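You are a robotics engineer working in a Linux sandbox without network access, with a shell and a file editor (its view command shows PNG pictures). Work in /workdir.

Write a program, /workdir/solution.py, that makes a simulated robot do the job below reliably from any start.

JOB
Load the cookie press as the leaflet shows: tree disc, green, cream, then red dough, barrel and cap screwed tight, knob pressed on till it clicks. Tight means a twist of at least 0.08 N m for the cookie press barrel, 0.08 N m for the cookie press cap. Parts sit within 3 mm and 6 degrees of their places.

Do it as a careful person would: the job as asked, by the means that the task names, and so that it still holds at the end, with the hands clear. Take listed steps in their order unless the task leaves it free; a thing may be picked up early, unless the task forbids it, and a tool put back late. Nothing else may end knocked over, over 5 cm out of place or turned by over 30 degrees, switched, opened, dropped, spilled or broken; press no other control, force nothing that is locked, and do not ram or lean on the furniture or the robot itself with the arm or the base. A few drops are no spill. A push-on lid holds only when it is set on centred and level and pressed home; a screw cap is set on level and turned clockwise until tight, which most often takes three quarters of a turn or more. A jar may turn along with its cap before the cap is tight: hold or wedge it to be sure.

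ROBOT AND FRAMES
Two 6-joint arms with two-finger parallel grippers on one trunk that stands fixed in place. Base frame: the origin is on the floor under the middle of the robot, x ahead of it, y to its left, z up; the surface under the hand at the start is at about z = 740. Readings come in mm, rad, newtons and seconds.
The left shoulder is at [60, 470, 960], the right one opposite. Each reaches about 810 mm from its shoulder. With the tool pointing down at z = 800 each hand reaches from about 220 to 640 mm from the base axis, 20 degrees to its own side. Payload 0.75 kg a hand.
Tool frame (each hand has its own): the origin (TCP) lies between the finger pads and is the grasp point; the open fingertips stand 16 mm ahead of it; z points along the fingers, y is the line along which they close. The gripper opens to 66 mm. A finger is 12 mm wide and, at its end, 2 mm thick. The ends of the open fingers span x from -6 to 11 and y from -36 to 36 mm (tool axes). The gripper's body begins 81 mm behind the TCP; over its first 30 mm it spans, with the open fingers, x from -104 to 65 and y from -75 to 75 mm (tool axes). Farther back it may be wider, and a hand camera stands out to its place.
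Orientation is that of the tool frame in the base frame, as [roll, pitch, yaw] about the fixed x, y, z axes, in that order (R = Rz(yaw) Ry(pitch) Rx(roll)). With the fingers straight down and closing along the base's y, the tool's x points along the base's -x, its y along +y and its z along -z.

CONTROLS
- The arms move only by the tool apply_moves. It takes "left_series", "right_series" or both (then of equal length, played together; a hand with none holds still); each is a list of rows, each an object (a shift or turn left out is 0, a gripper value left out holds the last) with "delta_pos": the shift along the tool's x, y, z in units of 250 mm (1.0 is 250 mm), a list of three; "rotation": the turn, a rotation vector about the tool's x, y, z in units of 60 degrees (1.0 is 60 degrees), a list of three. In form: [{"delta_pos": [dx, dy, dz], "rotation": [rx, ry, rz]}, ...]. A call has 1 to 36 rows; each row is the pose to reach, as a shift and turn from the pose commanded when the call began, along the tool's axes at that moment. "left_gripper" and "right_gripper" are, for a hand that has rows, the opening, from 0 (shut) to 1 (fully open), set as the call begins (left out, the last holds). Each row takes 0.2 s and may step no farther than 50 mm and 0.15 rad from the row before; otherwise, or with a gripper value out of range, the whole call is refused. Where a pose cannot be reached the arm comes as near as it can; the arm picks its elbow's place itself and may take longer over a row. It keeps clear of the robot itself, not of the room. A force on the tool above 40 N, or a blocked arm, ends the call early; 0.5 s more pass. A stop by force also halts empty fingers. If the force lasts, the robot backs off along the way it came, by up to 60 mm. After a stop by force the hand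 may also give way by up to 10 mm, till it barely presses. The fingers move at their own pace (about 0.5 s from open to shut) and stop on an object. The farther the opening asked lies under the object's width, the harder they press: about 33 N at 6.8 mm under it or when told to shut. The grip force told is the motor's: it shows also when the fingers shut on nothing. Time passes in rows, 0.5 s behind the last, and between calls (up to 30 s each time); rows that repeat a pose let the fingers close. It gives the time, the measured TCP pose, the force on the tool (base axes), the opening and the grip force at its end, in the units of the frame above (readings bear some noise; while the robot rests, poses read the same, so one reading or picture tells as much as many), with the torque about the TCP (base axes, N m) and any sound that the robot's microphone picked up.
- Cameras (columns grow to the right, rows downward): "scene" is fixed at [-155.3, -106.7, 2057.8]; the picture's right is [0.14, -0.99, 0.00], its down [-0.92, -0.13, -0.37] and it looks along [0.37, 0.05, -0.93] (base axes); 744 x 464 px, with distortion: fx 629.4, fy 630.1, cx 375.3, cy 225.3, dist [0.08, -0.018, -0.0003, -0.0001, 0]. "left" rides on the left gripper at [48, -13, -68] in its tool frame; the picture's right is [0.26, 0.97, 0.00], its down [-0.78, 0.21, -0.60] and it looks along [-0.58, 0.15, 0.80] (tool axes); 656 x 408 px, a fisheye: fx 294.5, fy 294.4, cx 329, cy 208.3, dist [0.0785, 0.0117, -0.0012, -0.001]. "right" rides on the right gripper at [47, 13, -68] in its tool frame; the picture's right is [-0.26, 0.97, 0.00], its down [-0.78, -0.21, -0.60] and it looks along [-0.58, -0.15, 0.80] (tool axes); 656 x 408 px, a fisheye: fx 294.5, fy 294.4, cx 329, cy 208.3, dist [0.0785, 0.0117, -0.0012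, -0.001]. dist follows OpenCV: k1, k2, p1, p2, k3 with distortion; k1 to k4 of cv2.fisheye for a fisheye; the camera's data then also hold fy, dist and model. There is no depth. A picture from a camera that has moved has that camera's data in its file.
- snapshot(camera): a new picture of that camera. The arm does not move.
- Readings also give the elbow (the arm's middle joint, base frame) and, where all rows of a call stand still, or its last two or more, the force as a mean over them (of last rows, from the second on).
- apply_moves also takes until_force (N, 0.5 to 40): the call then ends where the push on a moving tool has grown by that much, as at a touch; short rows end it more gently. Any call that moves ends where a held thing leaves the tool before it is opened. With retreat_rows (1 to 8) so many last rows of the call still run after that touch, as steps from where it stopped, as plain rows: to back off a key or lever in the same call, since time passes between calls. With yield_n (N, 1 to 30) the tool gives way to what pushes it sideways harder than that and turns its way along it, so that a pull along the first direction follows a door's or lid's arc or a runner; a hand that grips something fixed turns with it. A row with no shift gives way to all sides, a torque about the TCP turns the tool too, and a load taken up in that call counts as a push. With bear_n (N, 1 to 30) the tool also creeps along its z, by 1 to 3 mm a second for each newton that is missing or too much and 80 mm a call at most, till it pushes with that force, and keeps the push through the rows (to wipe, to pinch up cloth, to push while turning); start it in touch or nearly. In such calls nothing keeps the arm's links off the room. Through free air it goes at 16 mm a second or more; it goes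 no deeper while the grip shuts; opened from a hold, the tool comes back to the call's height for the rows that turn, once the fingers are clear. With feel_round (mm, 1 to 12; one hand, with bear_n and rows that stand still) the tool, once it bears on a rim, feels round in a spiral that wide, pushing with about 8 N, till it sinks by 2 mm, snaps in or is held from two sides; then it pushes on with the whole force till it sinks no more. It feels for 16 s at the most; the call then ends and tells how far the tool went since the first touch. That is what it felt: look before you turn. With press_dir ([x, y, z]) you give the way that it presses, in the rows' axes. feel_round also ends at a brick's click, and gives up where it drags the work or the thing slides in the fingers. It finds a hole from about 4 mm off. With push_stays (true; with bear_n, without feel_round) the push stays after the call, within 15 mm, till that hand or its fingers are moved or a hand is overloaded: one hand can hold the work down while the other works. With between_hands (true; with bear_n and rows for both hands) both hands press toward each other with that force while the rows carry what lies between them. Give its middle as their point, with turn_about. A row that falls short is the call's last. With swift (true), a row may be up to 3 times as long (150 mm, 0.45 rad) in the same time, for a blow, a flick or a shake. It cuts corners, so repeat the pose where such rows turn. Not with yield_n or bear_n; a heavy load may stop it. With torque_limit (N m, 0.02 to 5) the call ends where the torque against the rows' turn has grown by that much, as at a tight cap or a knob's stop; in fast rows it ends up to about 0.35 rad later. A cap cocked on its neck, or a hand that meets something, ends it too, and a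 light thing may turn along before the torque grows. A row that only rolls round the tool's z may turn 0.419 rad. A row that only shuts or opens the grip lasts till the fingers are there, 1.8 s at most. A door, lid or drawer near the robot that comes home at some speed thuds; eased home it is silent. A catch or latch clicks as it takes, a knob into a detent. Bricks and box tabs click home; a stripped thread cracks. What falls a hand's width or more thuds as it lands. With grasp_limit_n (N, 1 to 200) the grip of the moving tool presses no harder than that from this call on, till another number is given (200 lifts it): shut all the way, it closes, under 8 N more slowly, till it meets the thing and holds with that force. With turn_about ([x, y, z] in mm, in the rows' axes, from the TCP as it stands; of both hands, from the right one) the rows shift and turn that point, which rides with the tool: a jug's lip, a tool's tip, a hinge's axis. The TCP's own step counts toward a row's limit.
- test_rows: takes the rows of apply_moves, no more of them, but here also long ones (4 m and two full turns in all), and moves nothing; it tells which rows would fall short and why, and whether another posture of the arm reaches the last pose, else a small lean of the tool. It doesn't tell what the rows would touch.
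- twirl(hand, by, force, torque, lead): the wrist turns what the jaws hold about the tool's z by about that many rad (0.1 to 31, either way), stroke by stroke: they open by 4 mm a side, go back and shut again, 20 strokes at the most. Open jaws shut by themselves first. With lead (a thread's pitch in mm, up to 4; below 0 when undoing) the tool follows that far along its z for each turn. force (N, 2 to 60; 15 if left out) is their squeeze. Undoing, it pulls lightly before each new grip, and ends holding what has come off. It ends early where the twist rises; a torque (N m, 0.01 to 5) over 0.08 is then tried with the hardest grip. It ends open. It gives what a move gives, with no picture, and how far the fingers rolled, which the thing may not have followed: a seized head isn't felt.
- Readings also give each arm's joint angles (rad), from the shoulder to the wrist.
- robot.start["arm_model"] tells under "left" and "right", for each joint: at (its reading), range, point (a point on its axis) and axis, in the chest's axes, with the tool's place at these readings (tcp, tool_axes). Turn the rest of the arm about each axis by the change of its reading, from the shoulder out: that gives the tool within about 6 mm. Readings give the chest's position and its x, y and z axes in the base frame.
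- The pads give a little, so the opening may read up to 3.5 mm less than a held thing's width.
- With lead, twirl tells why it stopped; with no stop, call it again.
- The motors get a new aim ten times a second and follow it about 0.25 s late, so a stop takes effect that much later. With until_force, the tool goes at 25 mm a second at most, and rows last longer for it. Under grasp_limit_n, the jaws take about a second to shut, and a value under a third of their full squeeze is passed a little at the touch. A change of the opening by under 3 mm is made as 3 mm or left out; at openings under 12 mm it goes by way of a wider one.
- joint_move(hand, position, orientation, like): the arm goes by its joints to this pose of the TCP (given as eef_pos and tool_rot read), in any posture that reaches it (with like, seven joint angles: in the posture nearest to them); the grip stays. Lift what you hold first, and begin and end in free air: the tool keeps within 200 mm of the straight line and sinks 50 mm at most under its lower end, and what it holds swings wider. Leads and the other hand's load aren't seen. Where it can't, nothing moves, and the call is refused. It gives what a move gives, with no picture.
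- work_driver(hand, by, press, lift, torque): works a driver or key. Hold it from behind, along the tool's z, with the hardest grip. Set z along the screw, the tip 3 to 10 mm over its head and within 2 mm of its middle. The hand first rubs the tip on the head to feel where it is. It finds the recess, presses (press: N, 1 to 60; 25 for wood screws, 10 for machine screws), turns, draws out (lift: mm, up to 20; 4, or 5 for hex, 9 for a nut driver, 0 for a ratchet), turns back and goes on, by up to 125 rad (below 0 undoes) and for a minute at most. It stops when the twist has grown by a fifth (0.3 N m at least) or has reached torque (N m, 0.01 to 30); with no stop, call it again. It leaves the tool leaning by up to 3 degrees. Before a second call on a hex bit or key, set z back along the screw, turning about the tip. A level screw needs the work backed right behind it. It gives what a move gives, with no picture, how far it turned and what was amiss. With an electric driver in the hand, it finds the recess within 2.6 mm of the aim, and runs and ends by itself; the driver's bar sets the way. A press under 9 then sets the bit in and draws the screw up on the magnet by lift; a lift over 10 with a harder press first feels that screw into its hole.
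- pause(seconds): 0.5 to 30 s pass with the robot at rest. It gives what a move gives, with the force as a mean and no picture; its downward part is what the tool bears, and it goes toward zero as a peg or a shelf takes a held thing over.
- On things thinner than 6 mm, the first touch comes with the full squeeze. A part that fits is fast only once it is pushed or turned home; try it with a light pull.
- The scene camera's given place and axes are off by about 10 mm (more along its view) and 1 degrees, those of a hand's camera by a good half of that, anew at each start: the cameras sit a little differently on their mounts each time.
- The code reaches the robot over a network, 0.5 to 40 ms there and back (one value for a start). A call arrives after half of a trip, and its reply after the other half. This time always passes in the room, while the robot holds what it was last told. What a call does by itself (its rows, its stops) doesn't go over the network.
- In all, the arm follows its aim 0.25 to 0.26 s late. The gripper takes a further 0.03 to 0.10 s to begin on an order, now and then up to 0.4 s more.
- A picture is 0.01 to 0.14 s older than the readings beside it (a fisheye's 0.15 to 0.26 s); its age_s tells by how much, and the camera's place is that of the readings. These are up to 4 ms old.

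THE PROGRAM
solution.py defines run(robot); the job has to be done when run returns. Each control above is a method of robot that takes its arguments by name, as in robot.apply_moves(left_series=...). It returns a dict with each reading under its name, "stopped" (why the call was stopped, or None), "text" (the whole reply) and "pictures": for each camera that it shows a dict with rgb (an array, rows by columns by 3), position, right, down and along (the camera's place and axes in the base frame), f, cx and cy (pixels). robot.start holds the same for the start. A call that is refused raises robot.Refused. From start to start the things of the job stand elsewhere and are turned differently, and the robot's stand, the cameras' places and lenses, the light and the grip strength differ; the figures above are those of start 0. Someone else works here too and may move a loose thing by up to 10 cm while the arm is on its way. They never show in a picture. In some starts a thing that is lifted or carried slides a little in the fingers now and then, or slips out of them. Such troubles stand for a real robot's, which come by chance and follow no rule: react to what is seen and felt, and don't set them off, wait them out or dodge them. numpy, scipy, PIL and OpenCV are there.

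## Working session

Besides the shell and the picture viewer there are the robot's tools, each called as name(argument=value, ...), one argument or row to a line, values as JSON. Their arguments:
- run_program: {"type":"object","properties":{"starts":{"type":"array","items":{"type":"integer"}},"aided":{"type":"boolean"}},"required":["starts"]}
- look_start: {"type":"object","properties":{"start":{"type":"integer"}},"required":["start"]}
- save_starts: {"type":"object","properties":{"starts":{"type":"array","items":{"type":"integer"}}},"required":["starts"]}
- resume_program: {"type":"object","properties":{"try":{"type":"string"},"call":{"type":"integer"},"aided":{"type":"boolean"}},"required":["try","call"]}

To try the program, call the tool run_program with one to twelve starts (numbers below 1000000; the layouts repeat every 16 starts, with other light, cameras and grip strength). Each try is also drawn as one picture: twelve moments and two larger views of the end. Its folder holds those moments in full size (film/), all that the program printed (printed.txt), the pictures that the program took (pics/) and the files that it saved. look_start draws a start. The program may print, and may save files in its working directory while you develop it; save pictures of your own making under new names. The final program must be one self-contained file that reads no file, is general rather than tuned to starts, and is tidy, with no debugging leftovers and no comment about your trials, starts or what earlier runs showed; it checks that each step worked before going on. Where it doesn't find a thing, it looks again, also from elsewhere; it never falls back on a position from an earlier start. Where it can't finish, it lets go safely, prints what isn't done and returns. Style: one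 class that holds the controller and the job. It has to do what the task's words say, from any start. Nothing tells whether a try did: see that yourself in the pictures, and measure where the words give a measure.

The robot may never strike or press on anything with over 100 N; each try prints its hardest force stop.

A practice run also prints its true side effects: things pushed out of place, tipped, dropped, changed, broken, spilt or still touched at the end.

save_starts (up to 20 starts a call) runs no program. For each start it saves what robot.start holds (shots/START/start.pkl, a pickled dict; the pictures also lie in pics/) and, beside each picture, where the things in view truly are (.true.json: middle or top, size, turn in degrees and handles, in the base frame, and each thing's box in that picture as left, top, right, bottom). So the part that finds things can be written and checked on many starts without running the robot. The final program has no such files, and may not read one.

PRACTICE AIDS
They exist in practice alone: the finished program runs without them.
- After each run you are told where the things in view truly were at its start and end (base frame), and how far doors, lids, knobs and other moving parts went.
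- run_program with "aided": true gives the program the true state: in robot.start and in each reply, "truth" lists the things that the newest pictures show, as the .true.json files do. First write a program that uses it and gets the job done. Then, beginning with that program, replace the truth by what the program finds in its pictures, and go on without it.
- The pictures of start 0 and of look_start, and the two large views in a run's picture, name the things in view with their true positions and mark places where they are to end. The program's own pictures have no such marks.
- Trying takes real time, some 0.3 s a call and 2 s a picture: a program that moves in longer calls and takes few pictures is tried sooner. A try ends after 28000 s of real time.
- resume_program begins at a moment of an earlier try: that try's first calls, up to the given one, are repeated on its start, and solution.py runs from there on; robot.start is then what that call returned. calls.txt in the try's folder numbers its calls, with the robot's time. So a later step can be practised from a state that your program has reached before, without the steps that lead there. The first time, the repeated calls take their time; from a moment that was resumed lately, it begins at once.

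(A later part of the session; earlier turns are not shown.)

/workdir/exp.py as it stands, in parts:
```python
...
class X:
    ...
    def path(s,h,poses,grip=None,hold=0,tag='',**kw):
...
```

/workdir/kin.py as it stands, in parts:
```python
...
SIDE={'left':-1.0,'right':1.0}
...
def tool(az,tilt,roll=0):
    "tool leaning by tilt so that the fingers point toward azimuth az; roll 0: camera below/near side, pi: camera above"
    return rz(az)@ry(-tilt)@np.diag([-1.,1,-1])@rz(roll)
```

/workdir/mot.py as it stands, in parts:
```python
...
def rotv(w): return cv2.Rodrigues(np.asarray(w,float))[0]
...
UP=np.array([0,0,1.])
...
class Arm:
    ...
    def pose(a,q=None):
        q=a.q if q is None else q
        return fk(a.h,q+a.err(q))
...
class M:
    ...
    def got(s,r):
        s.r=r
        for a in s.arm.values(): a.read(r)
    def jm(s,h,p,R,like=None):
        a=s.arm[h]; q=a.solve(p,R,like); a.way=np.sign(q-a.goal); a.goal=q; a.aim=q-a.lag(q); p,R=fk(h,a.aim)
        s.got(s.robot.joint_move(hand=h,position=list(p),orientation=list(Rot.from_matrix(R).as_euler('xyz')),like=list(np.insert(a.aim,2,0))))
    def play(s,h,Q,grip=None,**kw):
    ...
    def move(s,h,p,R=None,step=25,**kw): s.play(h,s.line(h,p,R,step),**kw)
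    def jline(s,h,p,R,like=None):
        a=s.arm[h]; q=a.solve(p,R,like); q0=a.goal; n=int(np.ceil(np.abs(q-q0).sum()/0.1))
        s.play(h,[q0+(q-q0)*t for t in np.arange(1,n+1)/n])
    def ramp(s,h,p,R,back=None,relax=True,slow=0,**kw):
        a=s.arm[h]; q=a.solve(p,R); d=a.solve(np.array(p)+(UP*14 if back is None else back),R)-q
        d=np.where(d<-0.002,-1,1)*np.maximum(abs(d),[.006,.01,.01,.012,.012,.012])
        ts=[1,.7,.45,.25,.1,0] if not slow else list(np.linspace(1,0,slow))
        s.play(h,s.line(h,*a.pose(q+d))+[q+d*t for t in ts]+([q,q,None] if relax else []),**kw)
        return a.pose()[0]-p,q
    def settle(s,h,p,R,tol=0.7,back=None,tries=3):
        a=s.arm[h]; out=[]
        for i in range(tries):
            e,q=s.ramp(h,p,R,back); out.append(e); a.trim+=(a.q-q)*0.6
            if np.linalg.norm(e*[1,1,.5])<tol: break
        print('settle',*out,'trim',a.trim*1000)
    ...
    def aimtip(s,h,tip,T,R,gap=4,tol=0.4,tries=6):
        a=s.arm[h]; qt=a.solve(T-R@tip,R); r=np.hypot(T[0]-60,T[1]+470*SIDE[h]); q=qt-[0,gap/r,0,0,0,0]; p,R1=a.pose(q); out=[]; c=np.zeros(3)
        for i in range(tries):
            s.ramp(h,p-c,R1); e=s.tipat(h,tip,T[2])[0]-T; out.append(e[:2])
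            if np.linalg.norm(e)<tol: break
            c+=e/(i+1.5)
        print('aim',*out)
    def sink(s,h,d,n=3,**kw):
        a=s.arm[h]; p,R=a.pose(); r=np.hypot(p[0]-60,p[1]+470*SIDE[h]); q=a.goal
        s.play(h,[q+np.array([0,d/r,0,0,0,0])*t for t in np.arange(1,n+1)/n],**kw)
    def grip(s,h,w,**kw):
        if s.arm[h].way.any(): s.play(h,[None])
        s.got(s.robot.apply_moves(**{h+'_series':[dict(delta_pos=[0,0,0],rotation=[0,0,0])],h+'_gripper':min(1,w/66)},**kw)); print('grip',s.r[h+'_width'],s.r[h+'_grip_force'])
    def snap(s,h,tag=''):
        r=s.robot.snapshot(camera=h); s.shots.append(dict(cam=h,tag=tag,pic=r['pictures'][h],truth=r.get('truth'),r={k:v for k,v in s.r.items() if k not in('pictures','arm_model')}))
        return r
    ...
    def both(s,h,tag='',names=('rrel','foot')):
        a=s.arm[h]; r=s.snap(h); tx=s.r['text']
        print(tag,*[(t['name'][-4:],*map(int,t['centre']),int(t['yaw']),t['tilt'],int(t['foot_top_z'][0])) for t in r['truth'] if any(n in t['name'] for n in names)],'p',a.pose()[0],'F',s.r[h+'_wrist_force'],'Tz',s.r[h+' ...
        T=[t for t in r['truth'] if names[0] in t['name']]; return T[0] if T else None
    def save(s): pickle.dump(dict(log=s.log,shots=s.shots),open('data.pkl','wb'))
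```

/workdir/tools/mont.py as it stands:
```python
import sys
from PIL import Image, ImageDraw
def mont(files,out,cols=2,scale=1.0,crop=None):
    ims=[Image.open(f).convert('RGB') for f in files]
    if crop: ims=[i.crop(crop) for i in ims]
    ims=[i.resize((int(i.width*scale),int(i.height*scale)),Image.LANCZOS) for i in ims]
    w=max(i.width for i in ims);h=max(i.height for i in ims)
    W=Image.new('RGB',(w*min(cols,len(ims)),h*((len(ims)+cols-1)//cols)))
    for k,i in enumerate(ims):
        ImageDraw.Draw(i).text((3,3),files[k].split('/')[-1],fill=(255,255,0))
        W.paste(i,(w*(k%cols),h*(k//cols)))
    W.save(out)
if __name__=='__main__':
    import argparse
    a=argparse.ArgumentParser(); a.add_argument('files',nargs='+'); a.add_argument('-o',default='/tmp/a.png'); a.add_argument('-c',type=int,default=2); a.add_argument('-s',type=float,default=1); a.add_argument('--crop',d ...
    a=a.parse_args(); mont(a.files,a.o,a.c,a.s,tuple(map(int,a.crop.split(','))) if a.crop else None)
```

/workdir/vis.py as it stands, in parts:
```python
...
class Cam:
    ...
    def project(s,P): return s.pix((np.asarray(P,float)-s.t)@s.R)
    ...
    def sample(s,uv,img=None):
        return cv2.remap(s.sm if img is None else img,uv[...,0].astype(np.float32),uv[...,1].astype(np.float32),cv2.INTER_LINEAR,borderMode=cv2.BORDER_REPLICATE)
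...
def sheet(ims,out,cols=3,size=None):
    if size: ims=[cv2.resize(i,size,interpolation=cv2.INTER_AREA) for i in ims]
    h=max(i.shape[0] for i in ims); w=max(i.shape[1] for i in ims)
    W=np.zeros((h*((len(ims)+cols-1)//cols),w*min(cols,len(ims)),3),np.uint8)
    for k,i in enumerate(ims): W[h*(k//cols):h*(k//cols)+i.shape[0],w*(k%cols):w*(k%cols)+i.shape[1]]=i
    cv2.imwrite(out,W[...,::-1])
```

View /tmp/a.png

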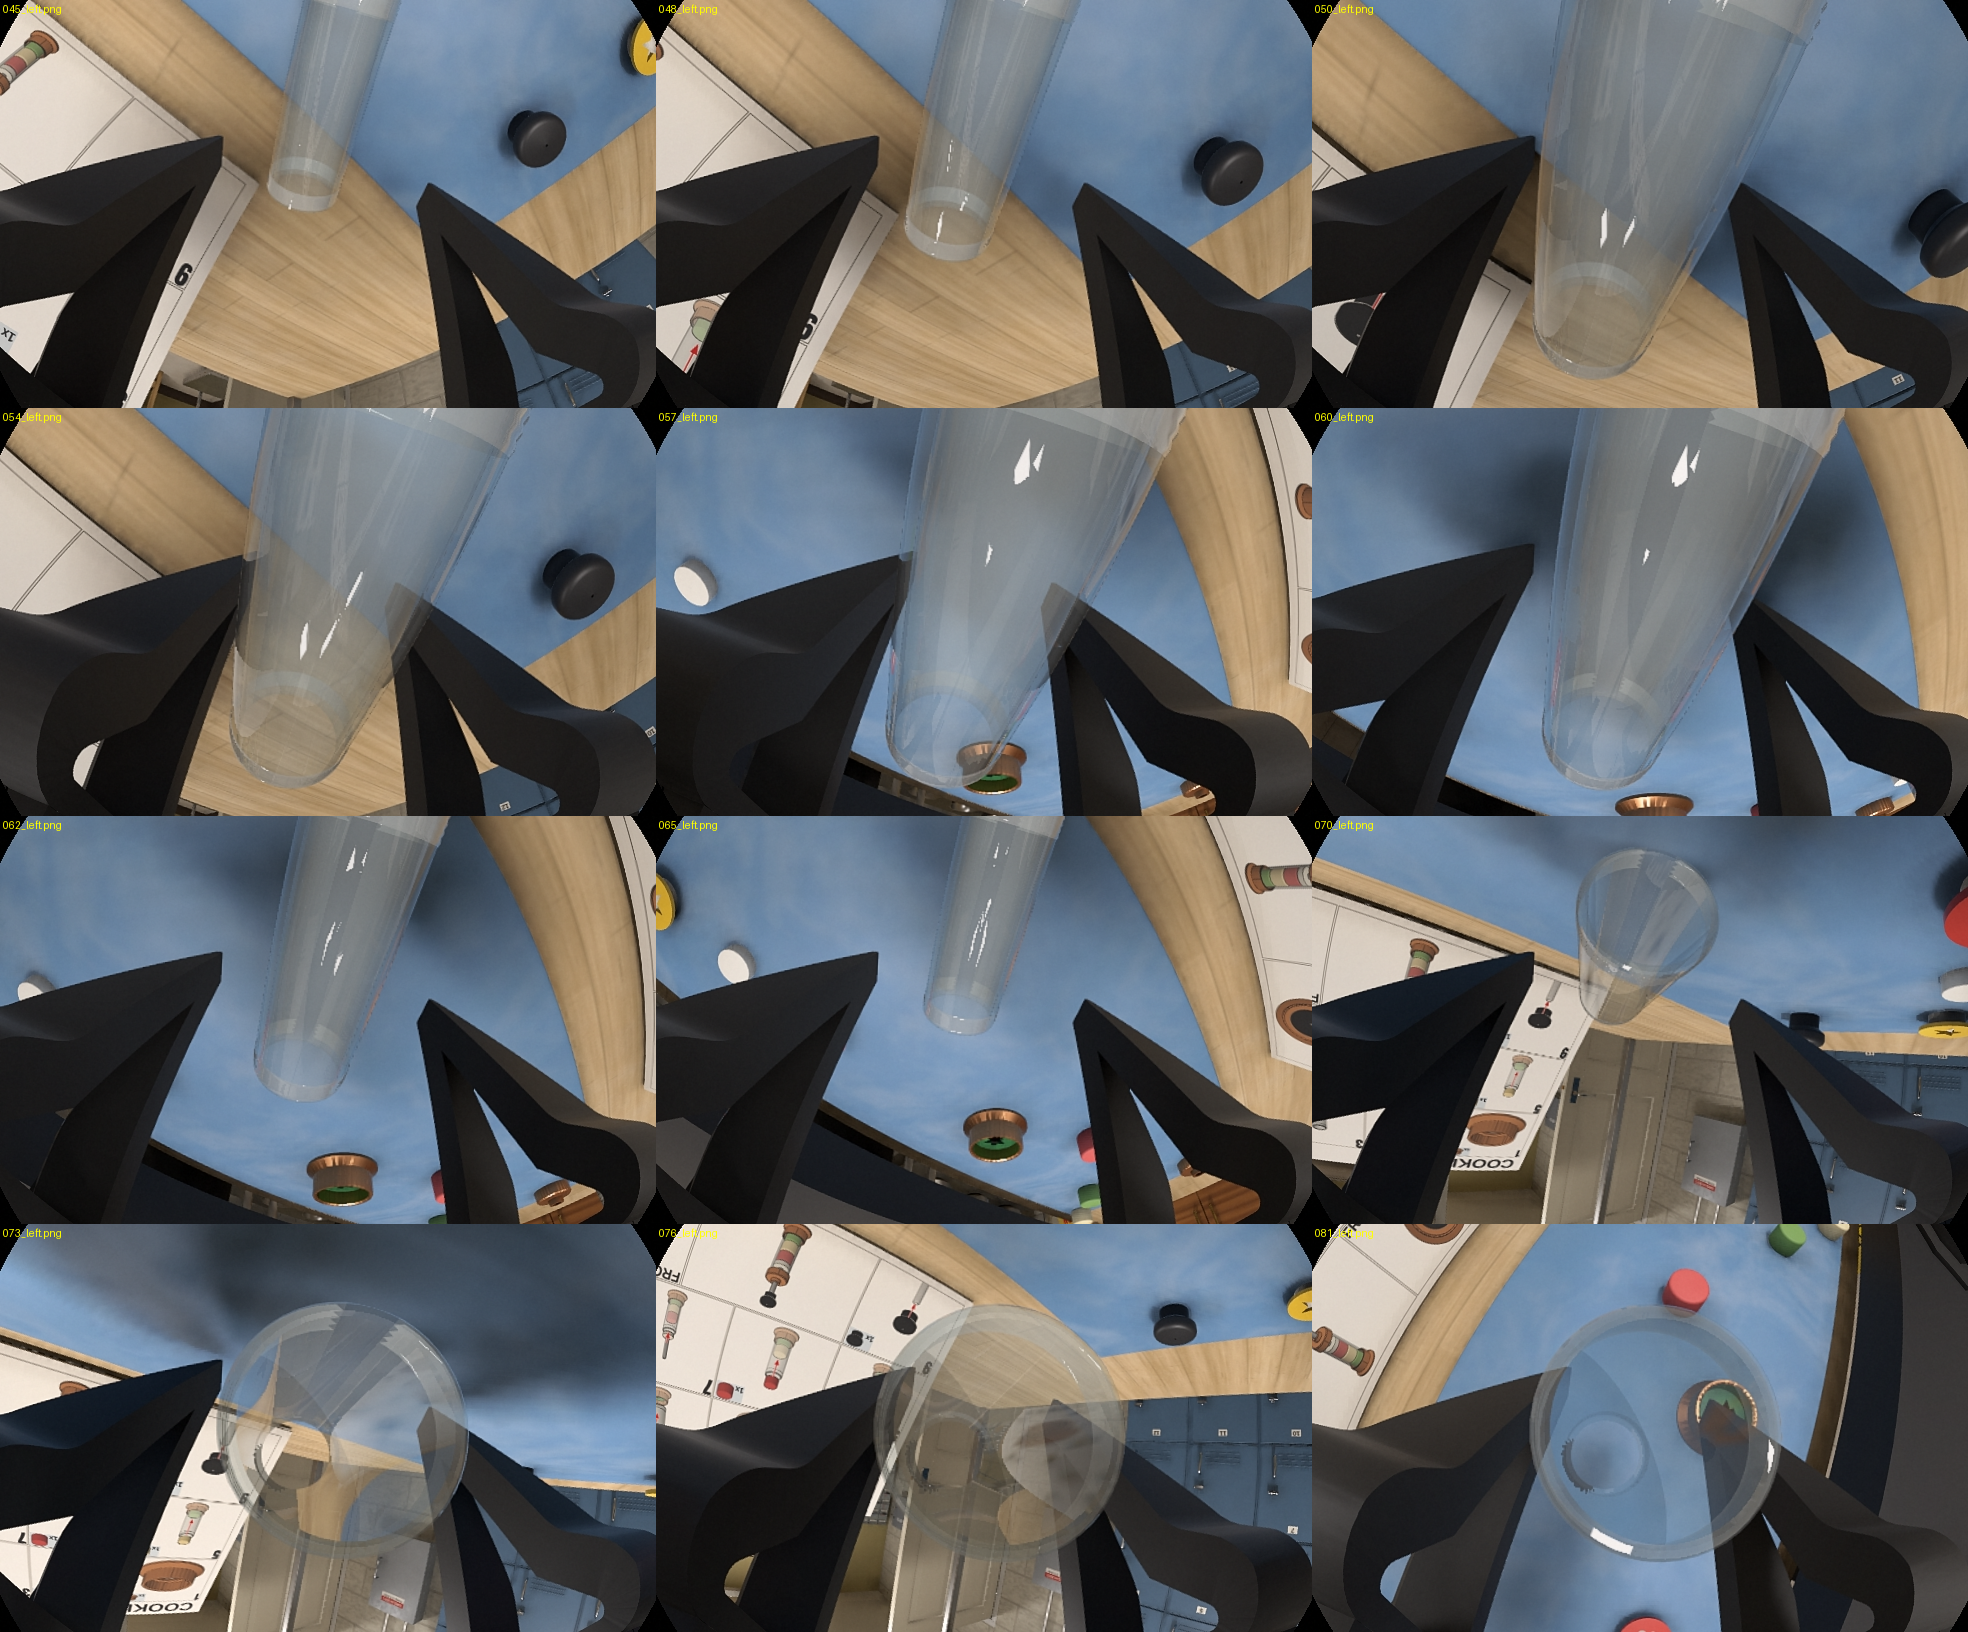

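```bash
cd /workdir; python3 - <<'E'
import json,glob
for s in range(16):
    for f in glob.glob(f'shots/{s}/pics/*.true.json'):
        T=[t for t in json.load(open(f))['things'] if 'barrel' in t['name']]
        if T: print(s,T[0]['centre'],(T[0]['yaw']-90+180)%360-180,T[0]['tilt'],T[0]['size']); break
E
cat > solution.py <<'E'
import sys; sys.path.insert(0,'/workdir')
from mot import *
A=np.array
def run(robot):
    m=M(robot); h='left'; a=m.arm[h]
    try:
        az=np.radians(33); c=A([499,208,772.7]); b=A([np.cos(az),np.sin(az),0])
        for d,z,tilt in [(0,60,0.45),(-50,32,0.45),(50,32,.45)]:
            R=tool(az-np.pi/2,tilt,0); 
            m.jm(h,c+b*d+UP*(z+15),R); m.got(robot.pause(seconds=.5)); m.snap(h)
        for d,z in [(0,60),(-50,30),(50,30)]:
            R=tool(az-np.pi/2,0.55,2.8); 
            m.jm(h,c+b*d+UP*(z+15)-R[:,2]*[20,20,0],R); m.got(robot.pause(seconds=.5)); m.snap(h)
    finally: m.save()
E
```

```text
0 [499.0, 208.0, 772.0] 33.0 90 [46.0, 45.0, 125.0]
1 [579.0, 38.0, 772.0] 127.0 90 [46.0, 45.0, 125.0]
2 [534.0, 161.0, 772.0] 148.0 90 [46.0, 45.0, 125.0]
3 [599.0, 142.0, 772.0] 125.0 90 [46.0, 45.0, 125.0]
4 [507.0, 120.0, 772.0] 175.0 90 [46.0, 45.0, 125.0]
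5 [576.0, 136.0, 772.0] 134.0 90 [46.0, 45.0, 125.0]
6 [668.0, 265.0, 772.0] -91.0 90 [46.0, 45.0, 125.0]
7 [547.0, 265.0, 772.0] -32.0 90 [46.0, 45.0, 125.0]
8 [568.0, 166.0, 772.0] -26.0 90 [46.0, 45.0, 125.0]
9 [585.0, -54.0, 772.0] 98.0 90 [46.0, 45.0, 125.0]
10 [639.0, 444.0, 772.0] 58.0 90 [46.0, 45.0, 125.0]
11 [499.0, 69.0, 772.0] 70.0 90 [46.0, 45.0, 125.0]
12 [485.0, -20.0, 772.0] -23.0 90 [46.0, 45.0, 125.0]
13 [550.0, 98.0, 772.0] -114.0 90 [46.0, 45.0, 125.0]
14 [547.0, 242.0, 772.0] 134.0 90 [46.0, 45.0, 125.0]
15 [525.0, 206.0, 772.0] 114.0 90 [46.0, 45.0, 125.0]
```

run_program(
  starts=[16],
  aided=true,
)

```text
start 16: the program ran to its end; ended at 15 s after 18 calls; force stops 0; side effects: none; picture: runs/020_start16/film.png
truly, at the start (base frame, mm): cookie press foot middle [456.0, 66.0, 764.0], turned 44.0 degrees; tree disc middle [284.0, 237.0, 761.0], turned -50.0 degrees; chilled green dough middle [286.0, -287.0, 764.0], turned 69.0 degrees; chilled cream dough middle [223.0, -379.0, 764.0], turned 76.0 degrees; chilled red dough middle [367.0, -135.0, 764.0], turned -33.0 degrees; cookie press plunger middle [502.0, -222.0, 800.0], turned -163.0 degrees; cookie press barrel middle [499.0, 208.0, 772.0], turned 123.0 degrees; cookie press cap middle [447.0, -356.0, 763.0], turned 107.0 degrees; cookie press knob middle [405.0, 321.0, 764.0], turned -21.0 degrees; flower disc middle [285.0, 152.0, 761.0], turned -50.0 degrees; blue work board middle [356.0, -7.0, 750.0], turned -90.0 degrees; star disc middle [283.0, 322.0, 761.0], turned -50.0 degrees; cookie press leaflet middle [685.0, 18.0, 873.0], turned -89.0 degrees
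truly, at the end (base frame, mm): cookie press foot middle [456.0, 66.0, 764.0], turned 44.0 degrees; tree disc middle [284.0, 237.0, 761.0], turned -50.0 degrees; chilled green dough middle [286.0, -287.0, 764.0], turned 69.0 degrees; chilled cream dough middle [223.0, -379.0, 764.0], turned 76.0 degrees; chilled red dough middle [367.0, -135.0, 764.0], turned -33.0 degrees; cookie press plunger middle [502.0, -222.0, 800.0], turned -163.0 degrees; cookie press barrel middle [499.0, 208.0, 772.0], turned 123.0 degrees; cookie press cap middle [447.0, -356.0, 763.0], turned 107.0 degrees; cookie press knob middle [405.0, 321.0, 764.0], turned -21.0 degrees; cookie press leaflet middle [685.0, 18.0, 873.0], turned -89.0 degrees; star disc middle [283.0, 322.0, 761.0], turned -50.0 degrees; flower disc middle [285.0, 152.0, 761.0], turned -50.0 degrees; blue work board middle [356.0, -7.0, 750.0], turned -90.0 degrees
```

```bash
cd /workdir; python3 tools/mont.py $(ls runs/020_start16/pics/*left.png | tail -6) -s 1.4 -c 2
```

```text
(no output)
```

View /tmp/a.png

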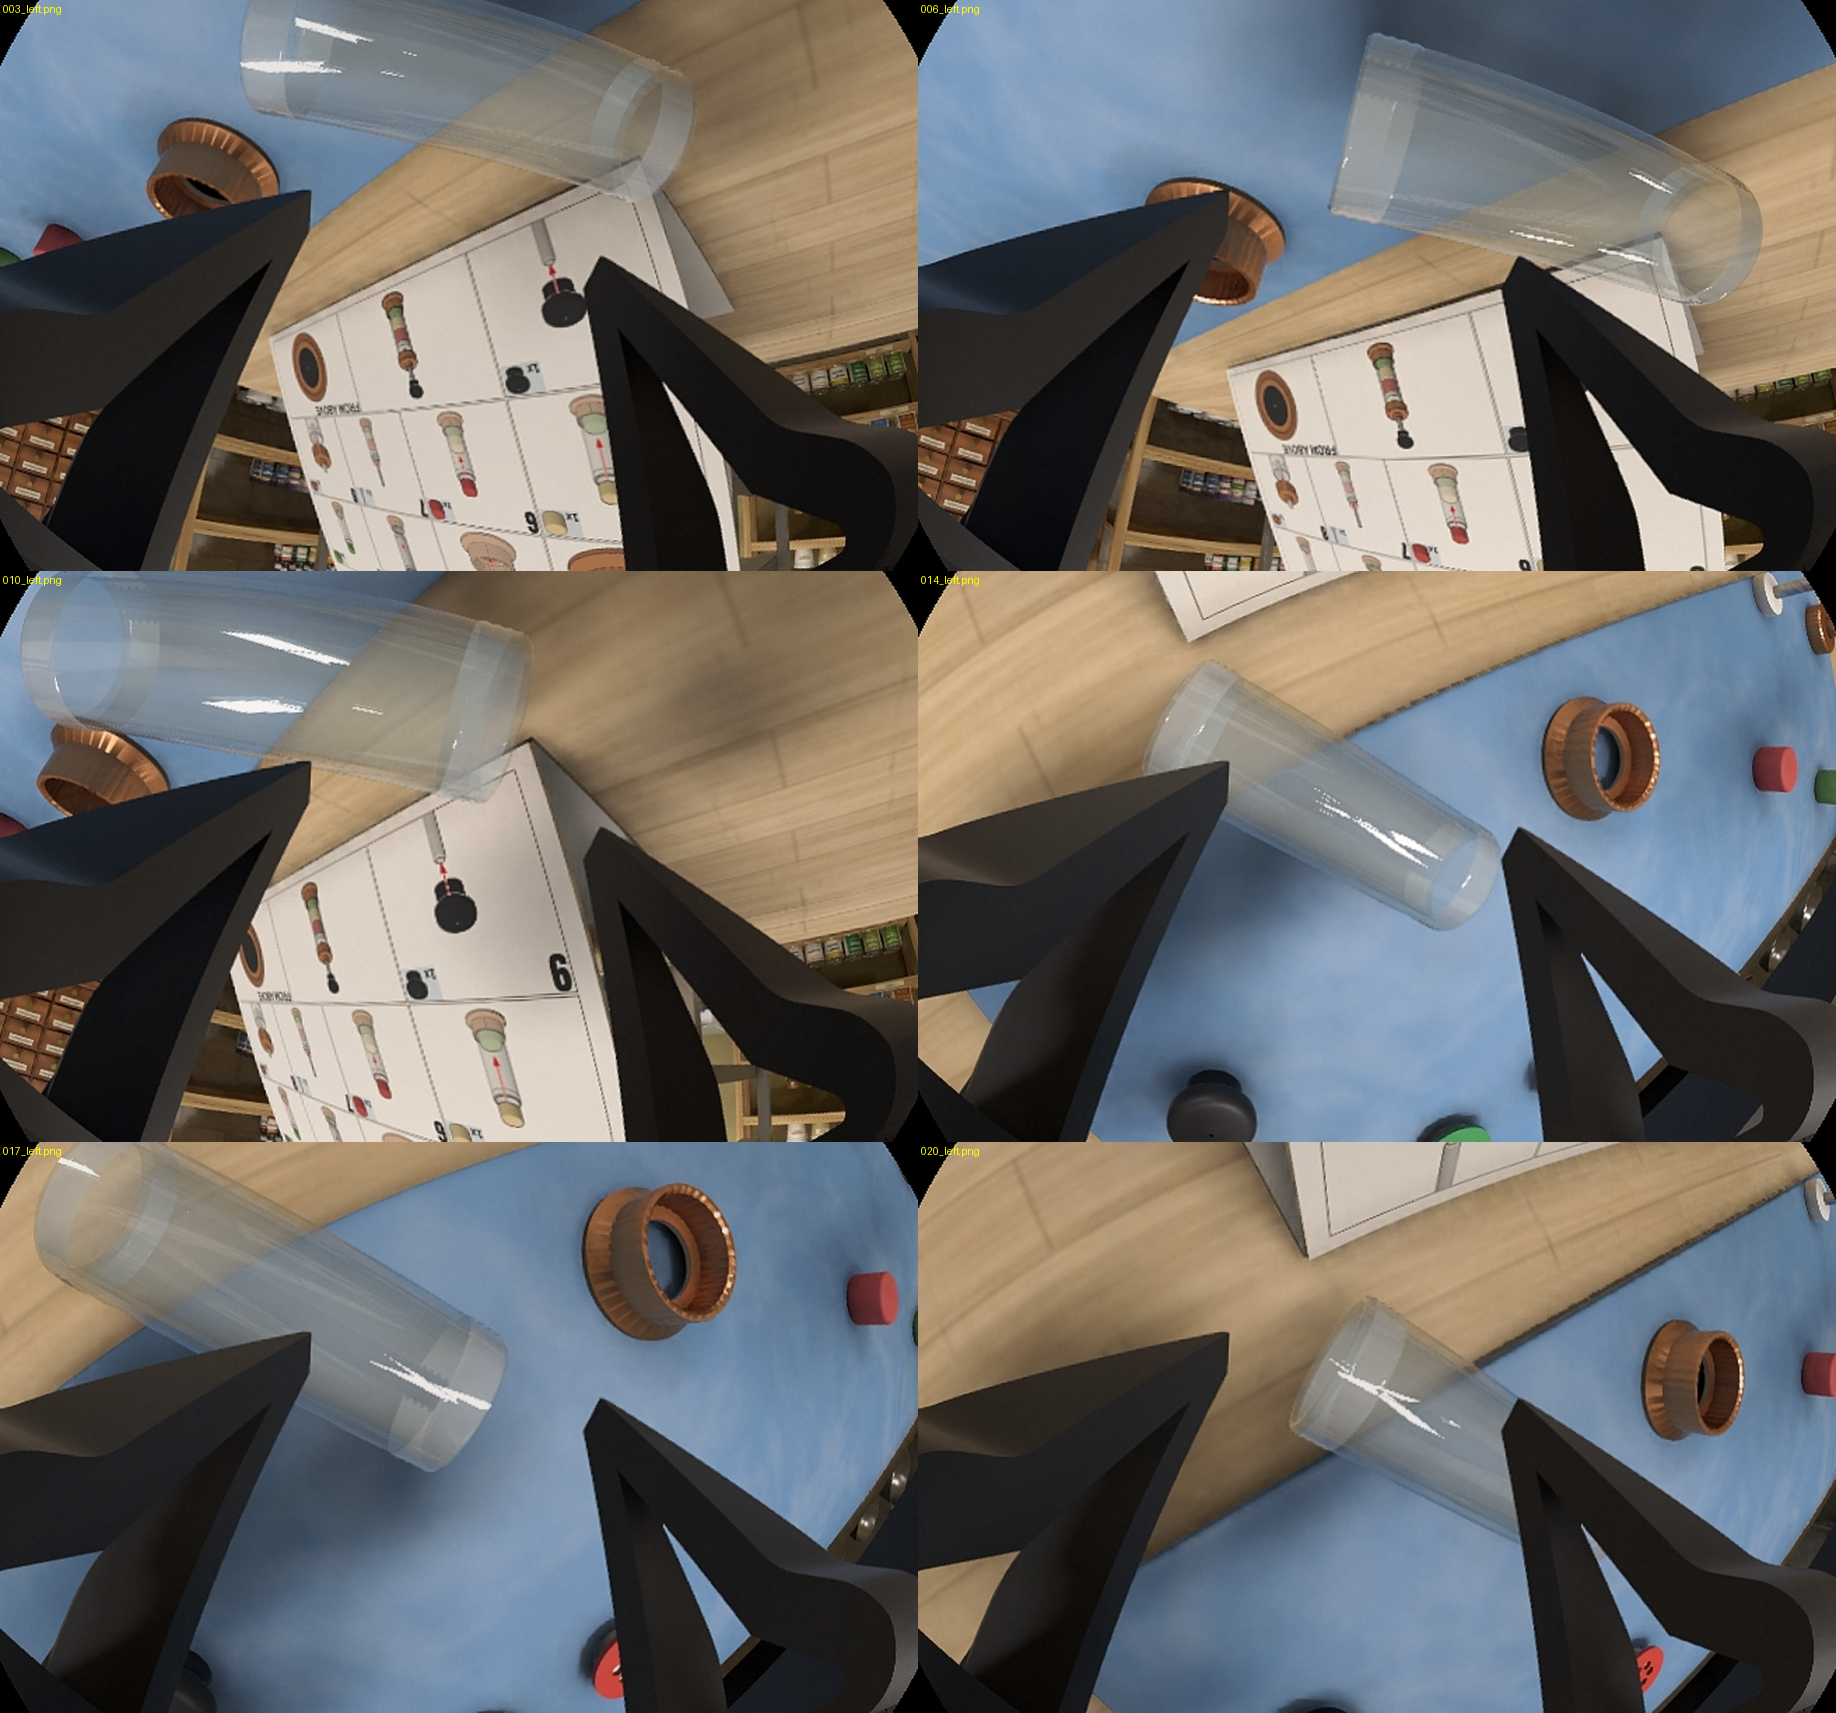

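```bash
cd /workdir; cat > /tmp/u.py <<'E'
import sys; sys.path.insert(0,'/workdir')
from mot import *; from vis import *
V,OB,x,idx,SH=pickle.load(open('ba.pkl','rb'))
def cam(s):
    h=s['cam']; a=Arm(h,s['r']); v=[v for v in V if v['h']==h][0]; m=x[idx[h+'mount']]; p,R=a.pose(); c=Cam(s['pic']); c.R,c.t=R@rotv(m[3:])@v['Rc'],p+R@(v['tc']+m[:3]); return c
if __name__=='__main__':
    D=pickle.load(open('runs/020_start16/data.pkl','rb')); ims=[]
    az=np.radians(33); c0=np.array([499,208,772.7]); b=np.array([np.cos(az),np.sin(az),0])
    for s in D['shots']:
        c=cam(s); e=c.t-c0; e-=b*(e@b); e/=np.linalg.norm(e); n=np.cross(b,e)
        t=np.arange(-75,75,.1)[None,:,None]; a=np.linspace(-1,1,110)[:,None,None]
        im=c.sample(c.project(c0+b*t+22.4*(e*np.cos(a)+n*np.sin(a))),c.rgb); im=np.clip((im-im.mean((0,1)))*3+128,0,255).astype(np.uint8).copy()
        for k in range(0,1500,50): im[:6 if k%100 else 12,k]=255
        ims.append(im)
    sheet(ims,'/tmp/a.png',1)
E
python3 /tmp/u.py
```

```text
(no output)
```

View /tmp/a.png

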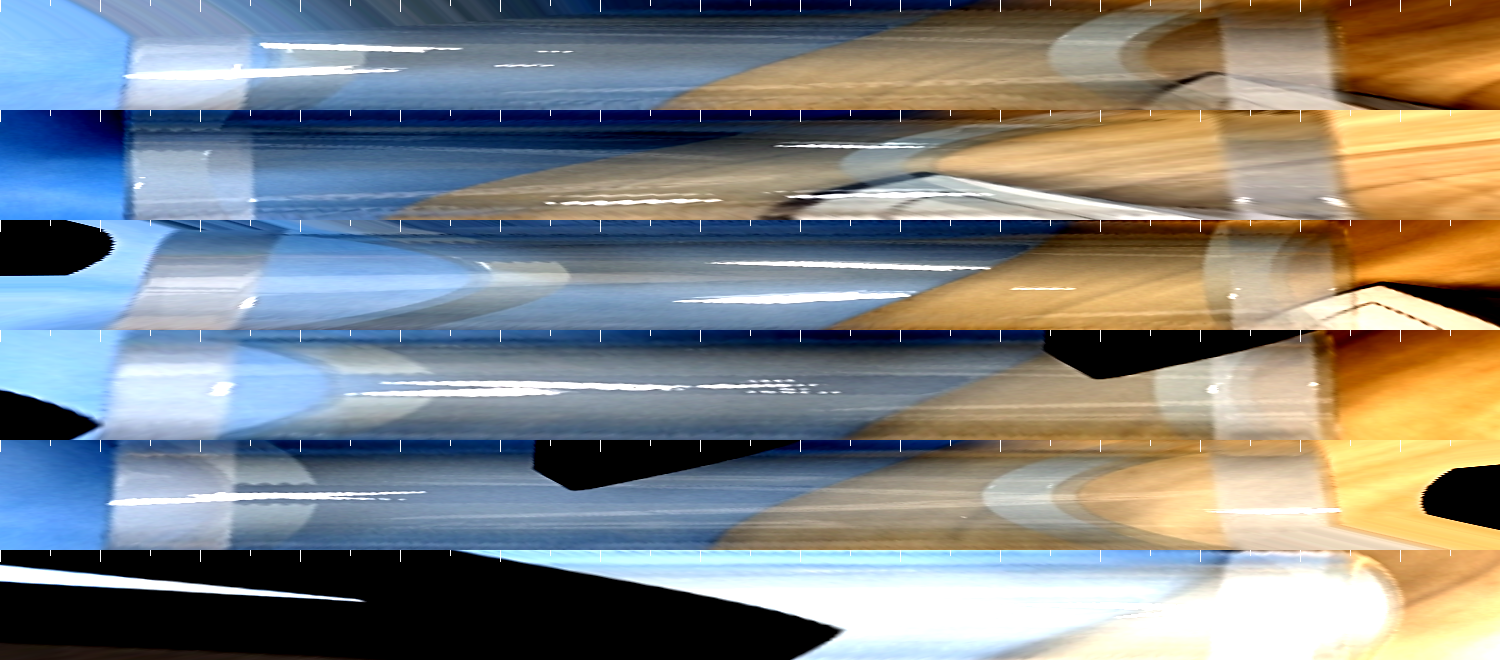

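```bash
cd /workdir; tail -2 runs/019_start16/calls.txt; cat >> mot.py <<'E'
A=np.array
def screw(m,h,name,dz,push=8,limit=0.3,n=4,g=(0,0,-4.),names=None):
    a=m.arm[h]; names=names or (name,'foot'); t=m.both(h,'up',names)
    for k in range(n):
        B=A(t['centre'])+UP*dz; R=tool(1.05,0,-2.6); T=B-R@g
        m.jm(h,T+UP*40,R); m.ramp(h,T,R); m.grip(h,0,grasp_limit_n=200)
        a.push=push; a.way=A([0,1,1,0,0,0.]); m.play(h,[a.goal]*2)
        for k in range(4):
            q=a.goal; m.play(h,[q+A([0,0,0,0,0,1.3])*t for t in np.arange(1,9)/8],torque_limit=limit); t=m.both(h,'turn',names)
            if m.r['stopped']: return True
        a.push=0; m.play(h,[None]); m.grip(h,66); m.move(h,T+UP*40); t=m.both(h,'up',names)
E
cat > solution.py <<'E'
import sys; sys.path.insert(0,'/workdir')
from mot import *
def run(robot):
    m=M(robot); h='right'; a=m.arm[h]
    try:
        m.got(robot.apply_moves(right_series=[dict(delta_pos=[0,0,-10/250])])); m.got(robot.apply_moves(right_series=[dict(delta_pos=[0,0,0])],right_gripper=1))
        m.got(robot.apply_moves(right_series=[dict(delta_pos=[0,0,-40/250])]))
        screw(m,h,'rrel',62.5,n=3)
    finally: m.save()
E
```

```text
110 159.6 s apply_moves
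111 159.6 s snapshot
```

resume_program(
  try="019_start16",
  call=110,
  aided=true,
)

```text
start 16: the program ran to its end; ended at 226 s after 52 calls; force stops 0; side effects: none; picture: runs/021_start16/film.png
truly, at the start (base frame, mm): cookie press foot middle [456.0, 66.0, 764.0], turned 44.0 degrees; tree disc middle [284.0, 237.0, 761.0], turned -50.0 degrees; chilled green dough middle [286.0, -287.0, 764.0], turned 69.0 degrees; chilled cream dough middle [223.0, -379.0, 764.0], turned 76.0 degrees; chilled red dough middle [367.0, -135.0, 764.0], turned -33.0 degrees; cookie press plunger middle [502.0, -222.0, 800.0], turned -163.0 degrees; cookie press barrel middle [499.0, 208.0, 772.0], turned 123.0 degrees; cookie press cap middle [447.0, -356.0, 763.0], turned 107.0 degrees; cookie press knob middle [405.0, 321.0, 764.0], turned -21.0 degrees; flower disc middle [285.0, 152.0, 761.0], turned -50.0 degrees; blue work board middle [356.0, -7.0, 750.0], turned -90.0 degrees; star disc middle [283.0, 322.0, 761.0], turned -50.0 degrees; cookie press leaflet middle [685.0, 18.0, 873.0], turned -89.0 degrees
truly, at the end (base frame, mm): cookie press foot middle [298.0, -51.0, 764.0], turned -57.0 degrees; tree disc middle [298.0, -50.0, 762.0], turned -151.0 degrees; chilled green dough middle [286.0, -287.0, 764.0], turned 69.0 degrees; chilled cream dough middle [223.0, -379.0, 764.0], turned 76.0 degrees; chilled red dough middle [367.0, -135.0, 764.0], turned -33.0 degrees; cookie press plunger middle [502.0, -222.0, 800.0], turned -163.0 degrees; cookie press barrel middle [298.0, -51.0, 827.0], turned -89.0 degrees; cookie press cap middle [447.0, -356.0, 763.0], turned 107.0 degrees; cookie press knob middle [406.0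, 321.0, 764.0], turned -21.0 degrees; blue work board middle [356.0, -7.0, 750.0], turned -90.0 degrees; flower disc middle [285.0, 152.0, 761.0], turned -50.0 degrees; star disc middle [284.0, 322.0, 761.0], turned -50.0 degrees; cookie press leaflet middle [685.0, 18.0, 873.0], turned -89.0 degrees
up ('foot', 297, -45, 764, 43, 0, 750) ('rrel', 297, -45, 830, 79, 0, 768) p [299.3 -49.4 909.6] F [0.3, 0.8, -6.0] Tz -0.01 lag5 10   
grip 44.2 27.7
turn ('foot', 297, -45, 764, 43, 0, 750) ('rrel', 297, -45, 830, 4, 0, 767) p [297.  -46.7 885.4] F [1.8, 4.6, 12.3] Tz 0.05 lag5 -7   
turn ('foot', 297, -45, 764, 43, 0, 750) ('rrel', 297, -45, 829, -70, 0, 767) p [295.7 -47.1 884.7] F [-2.0, -3.2, 10.7] Tz 0.06 lag5 -9   
turn ('foot', 297, -46, 764, 42, 0, 750) ('rrel', 297, -46, 828, -144, 0, 766) p [294.8 -46.4 883.9] F [0.0, 0.5, 9.3] Tz 0.07 lag5 -10   
turn ('foot', 297, -47, 764, 40, 0, 750) ('rrel', 296, -47, 828, 141, 0, 765) p [295.4 -46.7 883.2] F [0.1, 1.4, 9.6] Tz 0.02 lag5 -12   
grip 66.0 0.1
up ('foot', 297, -47, 764, 40, 0, 750) ('rrel', 297, -47, 828, 141, 0, 765) p [296.2 -45.2 924.5] F [0.2, 0.5, -6.0] Tz 0.01 lag5 -2   
grip 44.7 27.2
turn ('foot', 297, -47, 764, 40, 0, 750) ('rrel', 297, -47, 827, 67, 0, 765) p [297.9 -49.1 885. ] F [-0.3, -0.5, 12.3] Tz -0.01 lag5 -12   
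turn ('foot', 297, -46, 764, 25, 0, 750) ('rrel', 297, -46, 827, -6, 0, 764) p [295.6 -49.  884. ] F [2.6, 4.6, 15.9] Tz 0.31 lag5 -31   
turn ('foot', 297, -47, 764, -49, 0, 750) ('rrel', 297, -47, 827, -81, 0, 764) p [293.9 -47.7 883.7] F [2.7, 4.5, 13.1] Tz 0.28 lag5 -34   
turn ('foot', 295, -50, 764, -124, 0, 750) ('rrel', 295, -50, 827, -155, 0, 764) p [294.2 -48.5 883.7] F [2.2, 3.3, 13.6] Tz 0.28 lag5 -32   
grip 65.6 0.1
up ('foot', 298, -49, 764, -126, 0, 750) ('rrel', 298, -49, 827, -157, 0, 764) p [296.9 -47.8 923. ] F [0.1, 0.0, -6.0] Tz -0.05 lag5 -0   
grip 44.4 26.7
turn ('foot', 296, -48, 764, 166, 0, 750) ('rrel', 296, -48, 827, 135, 0, 764) p [297.3 -50.4 883. ] F [-3.4, -5.7, 8.6] Tz 0.2 lag5 -26   
turn ('foot', 299, -48, 764, 93, 0, 750) ('rrel', 299, -48, 827, 61, 0, 764) p [296.5 -51.1 882.6] F [0.1, 1.0, 11.3] Tz 0.33 lag5 -31   
turn ('foot', 299, -49, 764, 18, 0, 750) ('rrel', 299, -49, 827, -13, 0, 764) p [295.3 -49.6 882.3] F [3.4, 6.7, 14.1] Tz 0.24 lag5 -32   
turn ('foot', 296, -52, 764, -55, 0, 750) ('rrel', 296, -51, 827, -87, 0, 764) p [295.4 -49.8 882. ] F [0.7, 2.8, 12.7] Tz 0.23 lag5 -35   
grip 66.0 0.1
up ('foot', 298, -51, 764, -57, 0, 750) ('rrel', 298, -51, 827, -89, 0, 764) p [297.1 -49.7 922.1] F [-0.4, 0.6, -6.7] Tz 0.03 lag5 -2
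```

```bash
cd /workdir; tail -2 runs/021_start16/calls.txt; cat >> mot.py <<'E'
def radial(h,p,roll=0): return tool(np.arctan2(p[1]+470*SIDE[h],p[0]-60),0,roll)
def pick(m,h,name,base,gz,force,g=(2,0,10.)):
    "g: tool point that meets the axis at height gz"
    R=radial(h,base); T=A(base,float)+UP*gz-R@g; a=m.arm[h]
    m.move(h,a.pose(a.goal)[0]*[1,1,0]+UP*max(990,a.pose()[0][2])); m.jline(h,T*[1,1,0]+UP*990,R); m.move(h,T+UP*60); m.snap(h,'pre'); m.settle(h,T+UP*30,R,tries=2); m.snap(h,'pre'); m.ramp(h,T,R); m.grip(h,0,grasp_limit_n=force); m.grip(h,0)
    m.move(h,T+UP*40,step=10); m.both(h,'lifted',(name,))
def tipof(m,h,name,half,T,R):
    a=m.arm[h]; E=[]
    for k in range(3):
        m.ramp(h,T+UP*(k*.33)+k*.33,R); t=m.both(h,'',(name,)); p,R1=a.pose(); E.append(R1.T@(A(t['centre'])-UP*half-p))
    print('tip',np.mean(E,0)); return np.mean(E,0)
E
cat > solution.py <<'E'
import sys; sys.path.insert(0,'/workdir')
from mot import *
def run(robot):
    m=M(robot); h='right'; a=m.arm[h]; S=A([298,-51,889.])
    try:
        m.jm(h,S+UP*70,radial(h,S)); m.snap(h,'press'); m.move(h,S+UP*40); m.snap(h,'press')
        for name,p in [('green',[286,-287,750]),('cream',[223,-379,750]),('red',[367,-135,750])]:
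            pick(m,h,name,p,22,5); R=radial(h,S); p=a.pose(a.goal)[0]; m.move(h,p*[1,1,0]+UP*950); m.jline(h,S+UP*60,R)
            tip=tipof(m,h,name,14,S+UP*45,R); m.aimtip(h,tip,S,R); m.both(h,'hover',(name,'rrel')); m.sink(h,11); m.both(h,'in',(name,'rrel')); m.grip(h,60); m.both(h,'open',(name,'rrel'))
            m.move(h,S+UP*50,grip=66); t=m.both(h,'up',('rrel',name)); S=A(t['centre'])+UP*62
        name='plunger'; pick(m,h,name,[502,-222,750],90,200); R=radial(h,S); p=a.pose(a.goal)[0]; m.move(h,[400,-200,1010]); m.jline(h,S+UP*125,R)
        tip=tipof(m,h,name,50,S+UP*112,R); m.aimtip(h,tip,S,R); m.both(h,'hover',(name,'rrel')); m.sink(h,9); t=m.both(h,'in',(name,'rrel'))
        if t['foot_top_z'][0]>886: return
        m.move(h,a.pose(a.goal)[0]-UP*34,step=5); m.both(h,'down',(name,'rrel')); m.grip(h,40);  m.move(h,S+UP*110,grip=66); m.both(h,'up',(name,'rrel'))
    finally: m.save()
E
```

```text
161 225.9 s apply_moves
162 225.9 s snapshot
```

resume_program(
  try="021_start16",
  call=161,
  aided=true,
)

```text
start 16: the program crashed; ended at 314 s after 55 calls; force stops 0; side effects: none; picture: runs/022_start16/film.png
truly, at the start (base frame, mm): cookie press foot middle [456.0, 66.0, 764.0], turned 44.0 degrees; tree disc middle [284.0, 237.0, 761.0], turned -50.0 degrees; chilled green dough middle [286.0, -287.0, 764.0], turned 69.0 degrees; chilled cream dough middle [223.0, -379.0, 764.0], turned 76.0 degrees; chilled red dough middle [367.0, -135.0, 764.0], turned -33.0 degrees; cookie press plunger middle [502.0, -222.0, 800.0], turned -163.0 degrees; cookie press barrel middle [499.0, 208.0, 772.0], turned 123.0 degrees; cookie press cap middle [447.0, -356.0, 763.0], turned 107.0 degrees; cookie press knob middle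 [405.0, 321.0, 764.0], turned -21.0 degrees; flower disc middle [285.0, 152.0, 761.0], turned -50.0 degrees; blue work board middle [356.0, -7.0, 750.0], turned -90.0 degrees; star disc middle [283.0, 322.0, 761.0], turned -50.0 degrees; cookie press leaflet middle [685.0, 18.0, 873.0], turned -89.0 degrees
truly, at the end (base frame, mm): cookie press foot middle [298.0, -51.0, 764.0], turned -57.0 degrees; tree disc middle [298.0, -50.0, 762.0], turned -151.0 degrees; chilled green dough middle [298.0, -52.0, 778.0], turned 89.0 degrees; chilled red dough middle [367.0, -135.0, 764.0], turned -33.0 degrees; cookie press plunger middle [502.0, -222.0, 800.0], turned -163.0 degrees; cookie press barrel middle [298.0, -51.0, 827.0], turned -89.0 degrees; cookie press cap middle [447.0, -356.0, 763.0], turned 107.0 degrees; cookie press knob middle [406.0, 321.0, 764.0], turned -21.0 degrees; blue work board middle [356.0, -7.0, 750.0], turned -90.0 degrees; flower disc middle [285.0, 152.0, 761.0], turned -50.0 degrees; star disc middle [284.0, 322.0, 761.0], turned -50.0 degrees; cookie press leaflet middle [685.0, 18.0, 873.0], turned -89.0 degrees
 ('ough', 286, -285, 805, 67, 0, 790) p [ 287.5 -285.7  822.4] F [-1.3, -0.6, -8.1] Tz -0.1 lag5 2   
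 ('ough', 298, -52, 916, 89, 0, 902) p [298.3 -51.  934.4] F [4.3, 7.4, 2.5] Tz 0.02 lag5 -6   
 ('ough', 298, -53, 916, 89, 0, 902) p [298.2 -51.8 934.2] F [-1.5, -4.6, -4.0] Tz -0.01 lag5 -4   
 ('ough', 297, -52, 917, 89, 0, 903) p [298.  -51.  935.1] F [0.9, 0.8, -0.6] Tz 0.0 lag5 -2   
tip [ 1.1  0.  32.3]
aim [ 0.3 -0.5] [-1.  -0.3] [1.1 0. ] [0.9 0.3] [-0.3 -0.1]
hover ('ough', 298, -51, 908, 89, 0, 894) ('rrel', 298, -51, 827, -89, 0, 764) p [298.5 -49.7 926.1] F [1.0, 1.6, 0.1] Tz -0.01 lag5 -2   
in ('ough', 298, -51, 898, 89, 1, 884) ('rrel', 298, -51, 827, -89, 0, 764) p [298.4 -49.8 915.8] F [-0.8, -2.9, 1.1] Tz 0.0 lag5 -2   
grip 59.8 0.0
open ('ough', 298, -52, 778, 89, 0, 764) ('rrel', 298, -51, 827, -89, 0, 764) p [298.1 -50.1 915.7] F [-1.3, -1.1, -2.2] Tz 0.01 lag5 -2   
heard: thud
up ('ough', 298, -52, 778, 89, 0, 764) ('rrel', 298, -51, 827, -89, 0, 764) p [297.7 -51.9 937.5] F [1.0, 1.2, -5.5] Tz -0.07 lag5 -1   
settle [-0.3 -0.5 -0.4] trim [-0.5  5.  -2.6 -1.9  3.5  0.7]
grip 0.0 0.1
grip 0.0 0.1
lifted ('ough', 308, -348, 764, 66, 0, 750) p [ 222.1 -378.5  828.6] F [-0.6, -1.3, -7.1] Tz -0.09 lag5 14   
 ('ough', 308, -348, 764, 66, 0, 750) p [296.6 -51.8 939. ] F [0.3, -0.3, 0.6] Tz -0.02 lag5 -2   
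 ('ough', 308, -348, 764, 66, 0, 750) p [297.6 -51.2 939.6] F [2.8, 4.7, 2.1] Tz 0.04 lag5 -2   
 ('ough', 308, -348, 764, 66, 0, 750) p [297.3 -51.7 939.6] F [-2.4, -2.8, -2.2] Tz 0.02 lag5 -3   
tip [ 251.  -158.8  188.8]
Traceback (most recent call last):
  File "solution.py", line 9, in run
    tip=tipof(m,h,name,14,S+UP*45,R); m.aimtip(h,tip,S,R); m.both(h,'hover',(name,'rrel')); m.sink(h,11); m.both(h,'in',(name,'rrel')); m.grip(h,60); m.both(h,'open',(name,'rrel'))
                                      ~~~~~~~~^^^^^^^^^^^
  File "/workdir/mot.py", line 80, in aimtip
    a=s.arm[h]; qt=a.solve(T-R@tip,R); r=np.hypot(T[0]-60,T[1]+470*SIDE[h]); q=qt-[0,gap/r,0,0,0,0]; p,R1=a.pose(q); out=[]; c=np.zeros(3)
                   ~~~~~~~^^^^^^^^^^^
  File "/workdir/mot.py", line 25, in solve
    if q is None: raise RuntimeError('out of reach')
                  ^^^^^^^^^^^^^^^^^^^^^^^^^^^^^^^^^^
RuntimeError: out of reach
```

```bash
cd /workdir; grep -v "^ (" runs/022_start16/printed.txt | cut -c1-170 | head -40
```

```text
settle [ 0.3 -0.4 -1. ] trim [-1.7  3.5 -2.4  1.6  2.7 -4.8]
grip 32.0 3.7
grip 31.8 3.5
lifted ('ough', 286, -285, 805, 67, 0, 790) p [ 287.5 -285.7  822.4] F [-1.3, -0.6, -8.1] Tz -0.1 lag5 2   
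tip [ 1.1  0.  32.3]
aim [ 0.3 -0.5] [-1.  -0.3] [1.1 0. ] [0.9 0.3] [-0.3 -0.1]
hover ('ough', 298, -51, 908, 89, 0, 894) ('rrel', 298, -51, 827, -89, 0, 764) p [298.5 -49.7 926.1] F [1.0, 1.6, 0.1] Tz -0.01 lag5 -2   
in ('ough', 298, -51, 898, 89, 1, 884) ('rrel', 298, -51, 827, -89, 0, 764) p [298.4 -49.8 915.8] F [-0.8, -2.9, 1.1] Tz 0.0 lag5 -2   
grip 59.8 0.0
open ('ough', 298, -52, 778, 89, 0, 764) ('rrel', 298, -51, 827, -89, 0, 764) p [298.1 -50.1 915.7] F [-1.3, -1.1, -2.2] Tz 0.01 lag5 -2   
heard: thud
up ('ough', 298, -52, 778, 89, 0, 764) ('rrel', 298, -51, 827, -89, 0, 764) p [297.7 -51.9 937.5] F [1.0, 1.2, -5.5] Tz -0.07 lag5 -1   
settle [-0.3 -0.5 -0.4] trim [-0.5  5.  -2.6 -1.9  3.5  0.7]
grip 0.0 0.1
grip 0.0 0.1
lifted ('ough', 308, -348, 764, 66, 0, 750) p [ 222.1 -378.5  828.6] F [-0.6, -1.3, -7.1] Tz -0.09 lag5 14   
tip [ 251.  -158.8  188.8]
Traceback (most recent call last):
  File "solution.py", line 9, in run
    tip=tipof(m,h,name,14,S+UP*45,R); m.aimtip(h,tip,S,R); m.both(h,'hover',(name,'rrel')); m.sink(h,11); m.both(h,'in',(name,'rrel')); m.grip(h,60); m.both(h,'open',(nam
                                      ~~~~~~~~^^^^^^^^^^^
  File "/workdir/mot.py", line 80, in aimtip
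    a=s.arm[h]; qt=a.solve(T-R@tip,R); r=np.hypot(T[0]-60,T[1]+470*SIDE[h]); q=qt-[0,gap/r,0,0,0,0]; p,R1=a.pose(q); out=[]; c=np.zeros(3)
                   ~~~~~~~^^^^^^^^^^^
  File "/workdir/mot.py", line 25, in solve
    if q is None: raise RuntimeError('out of reach')
                  ^^^^^^^^^^^^^^^^^^^^^^^^^^^^^^^^^^
RuntimeError: out of reach
```

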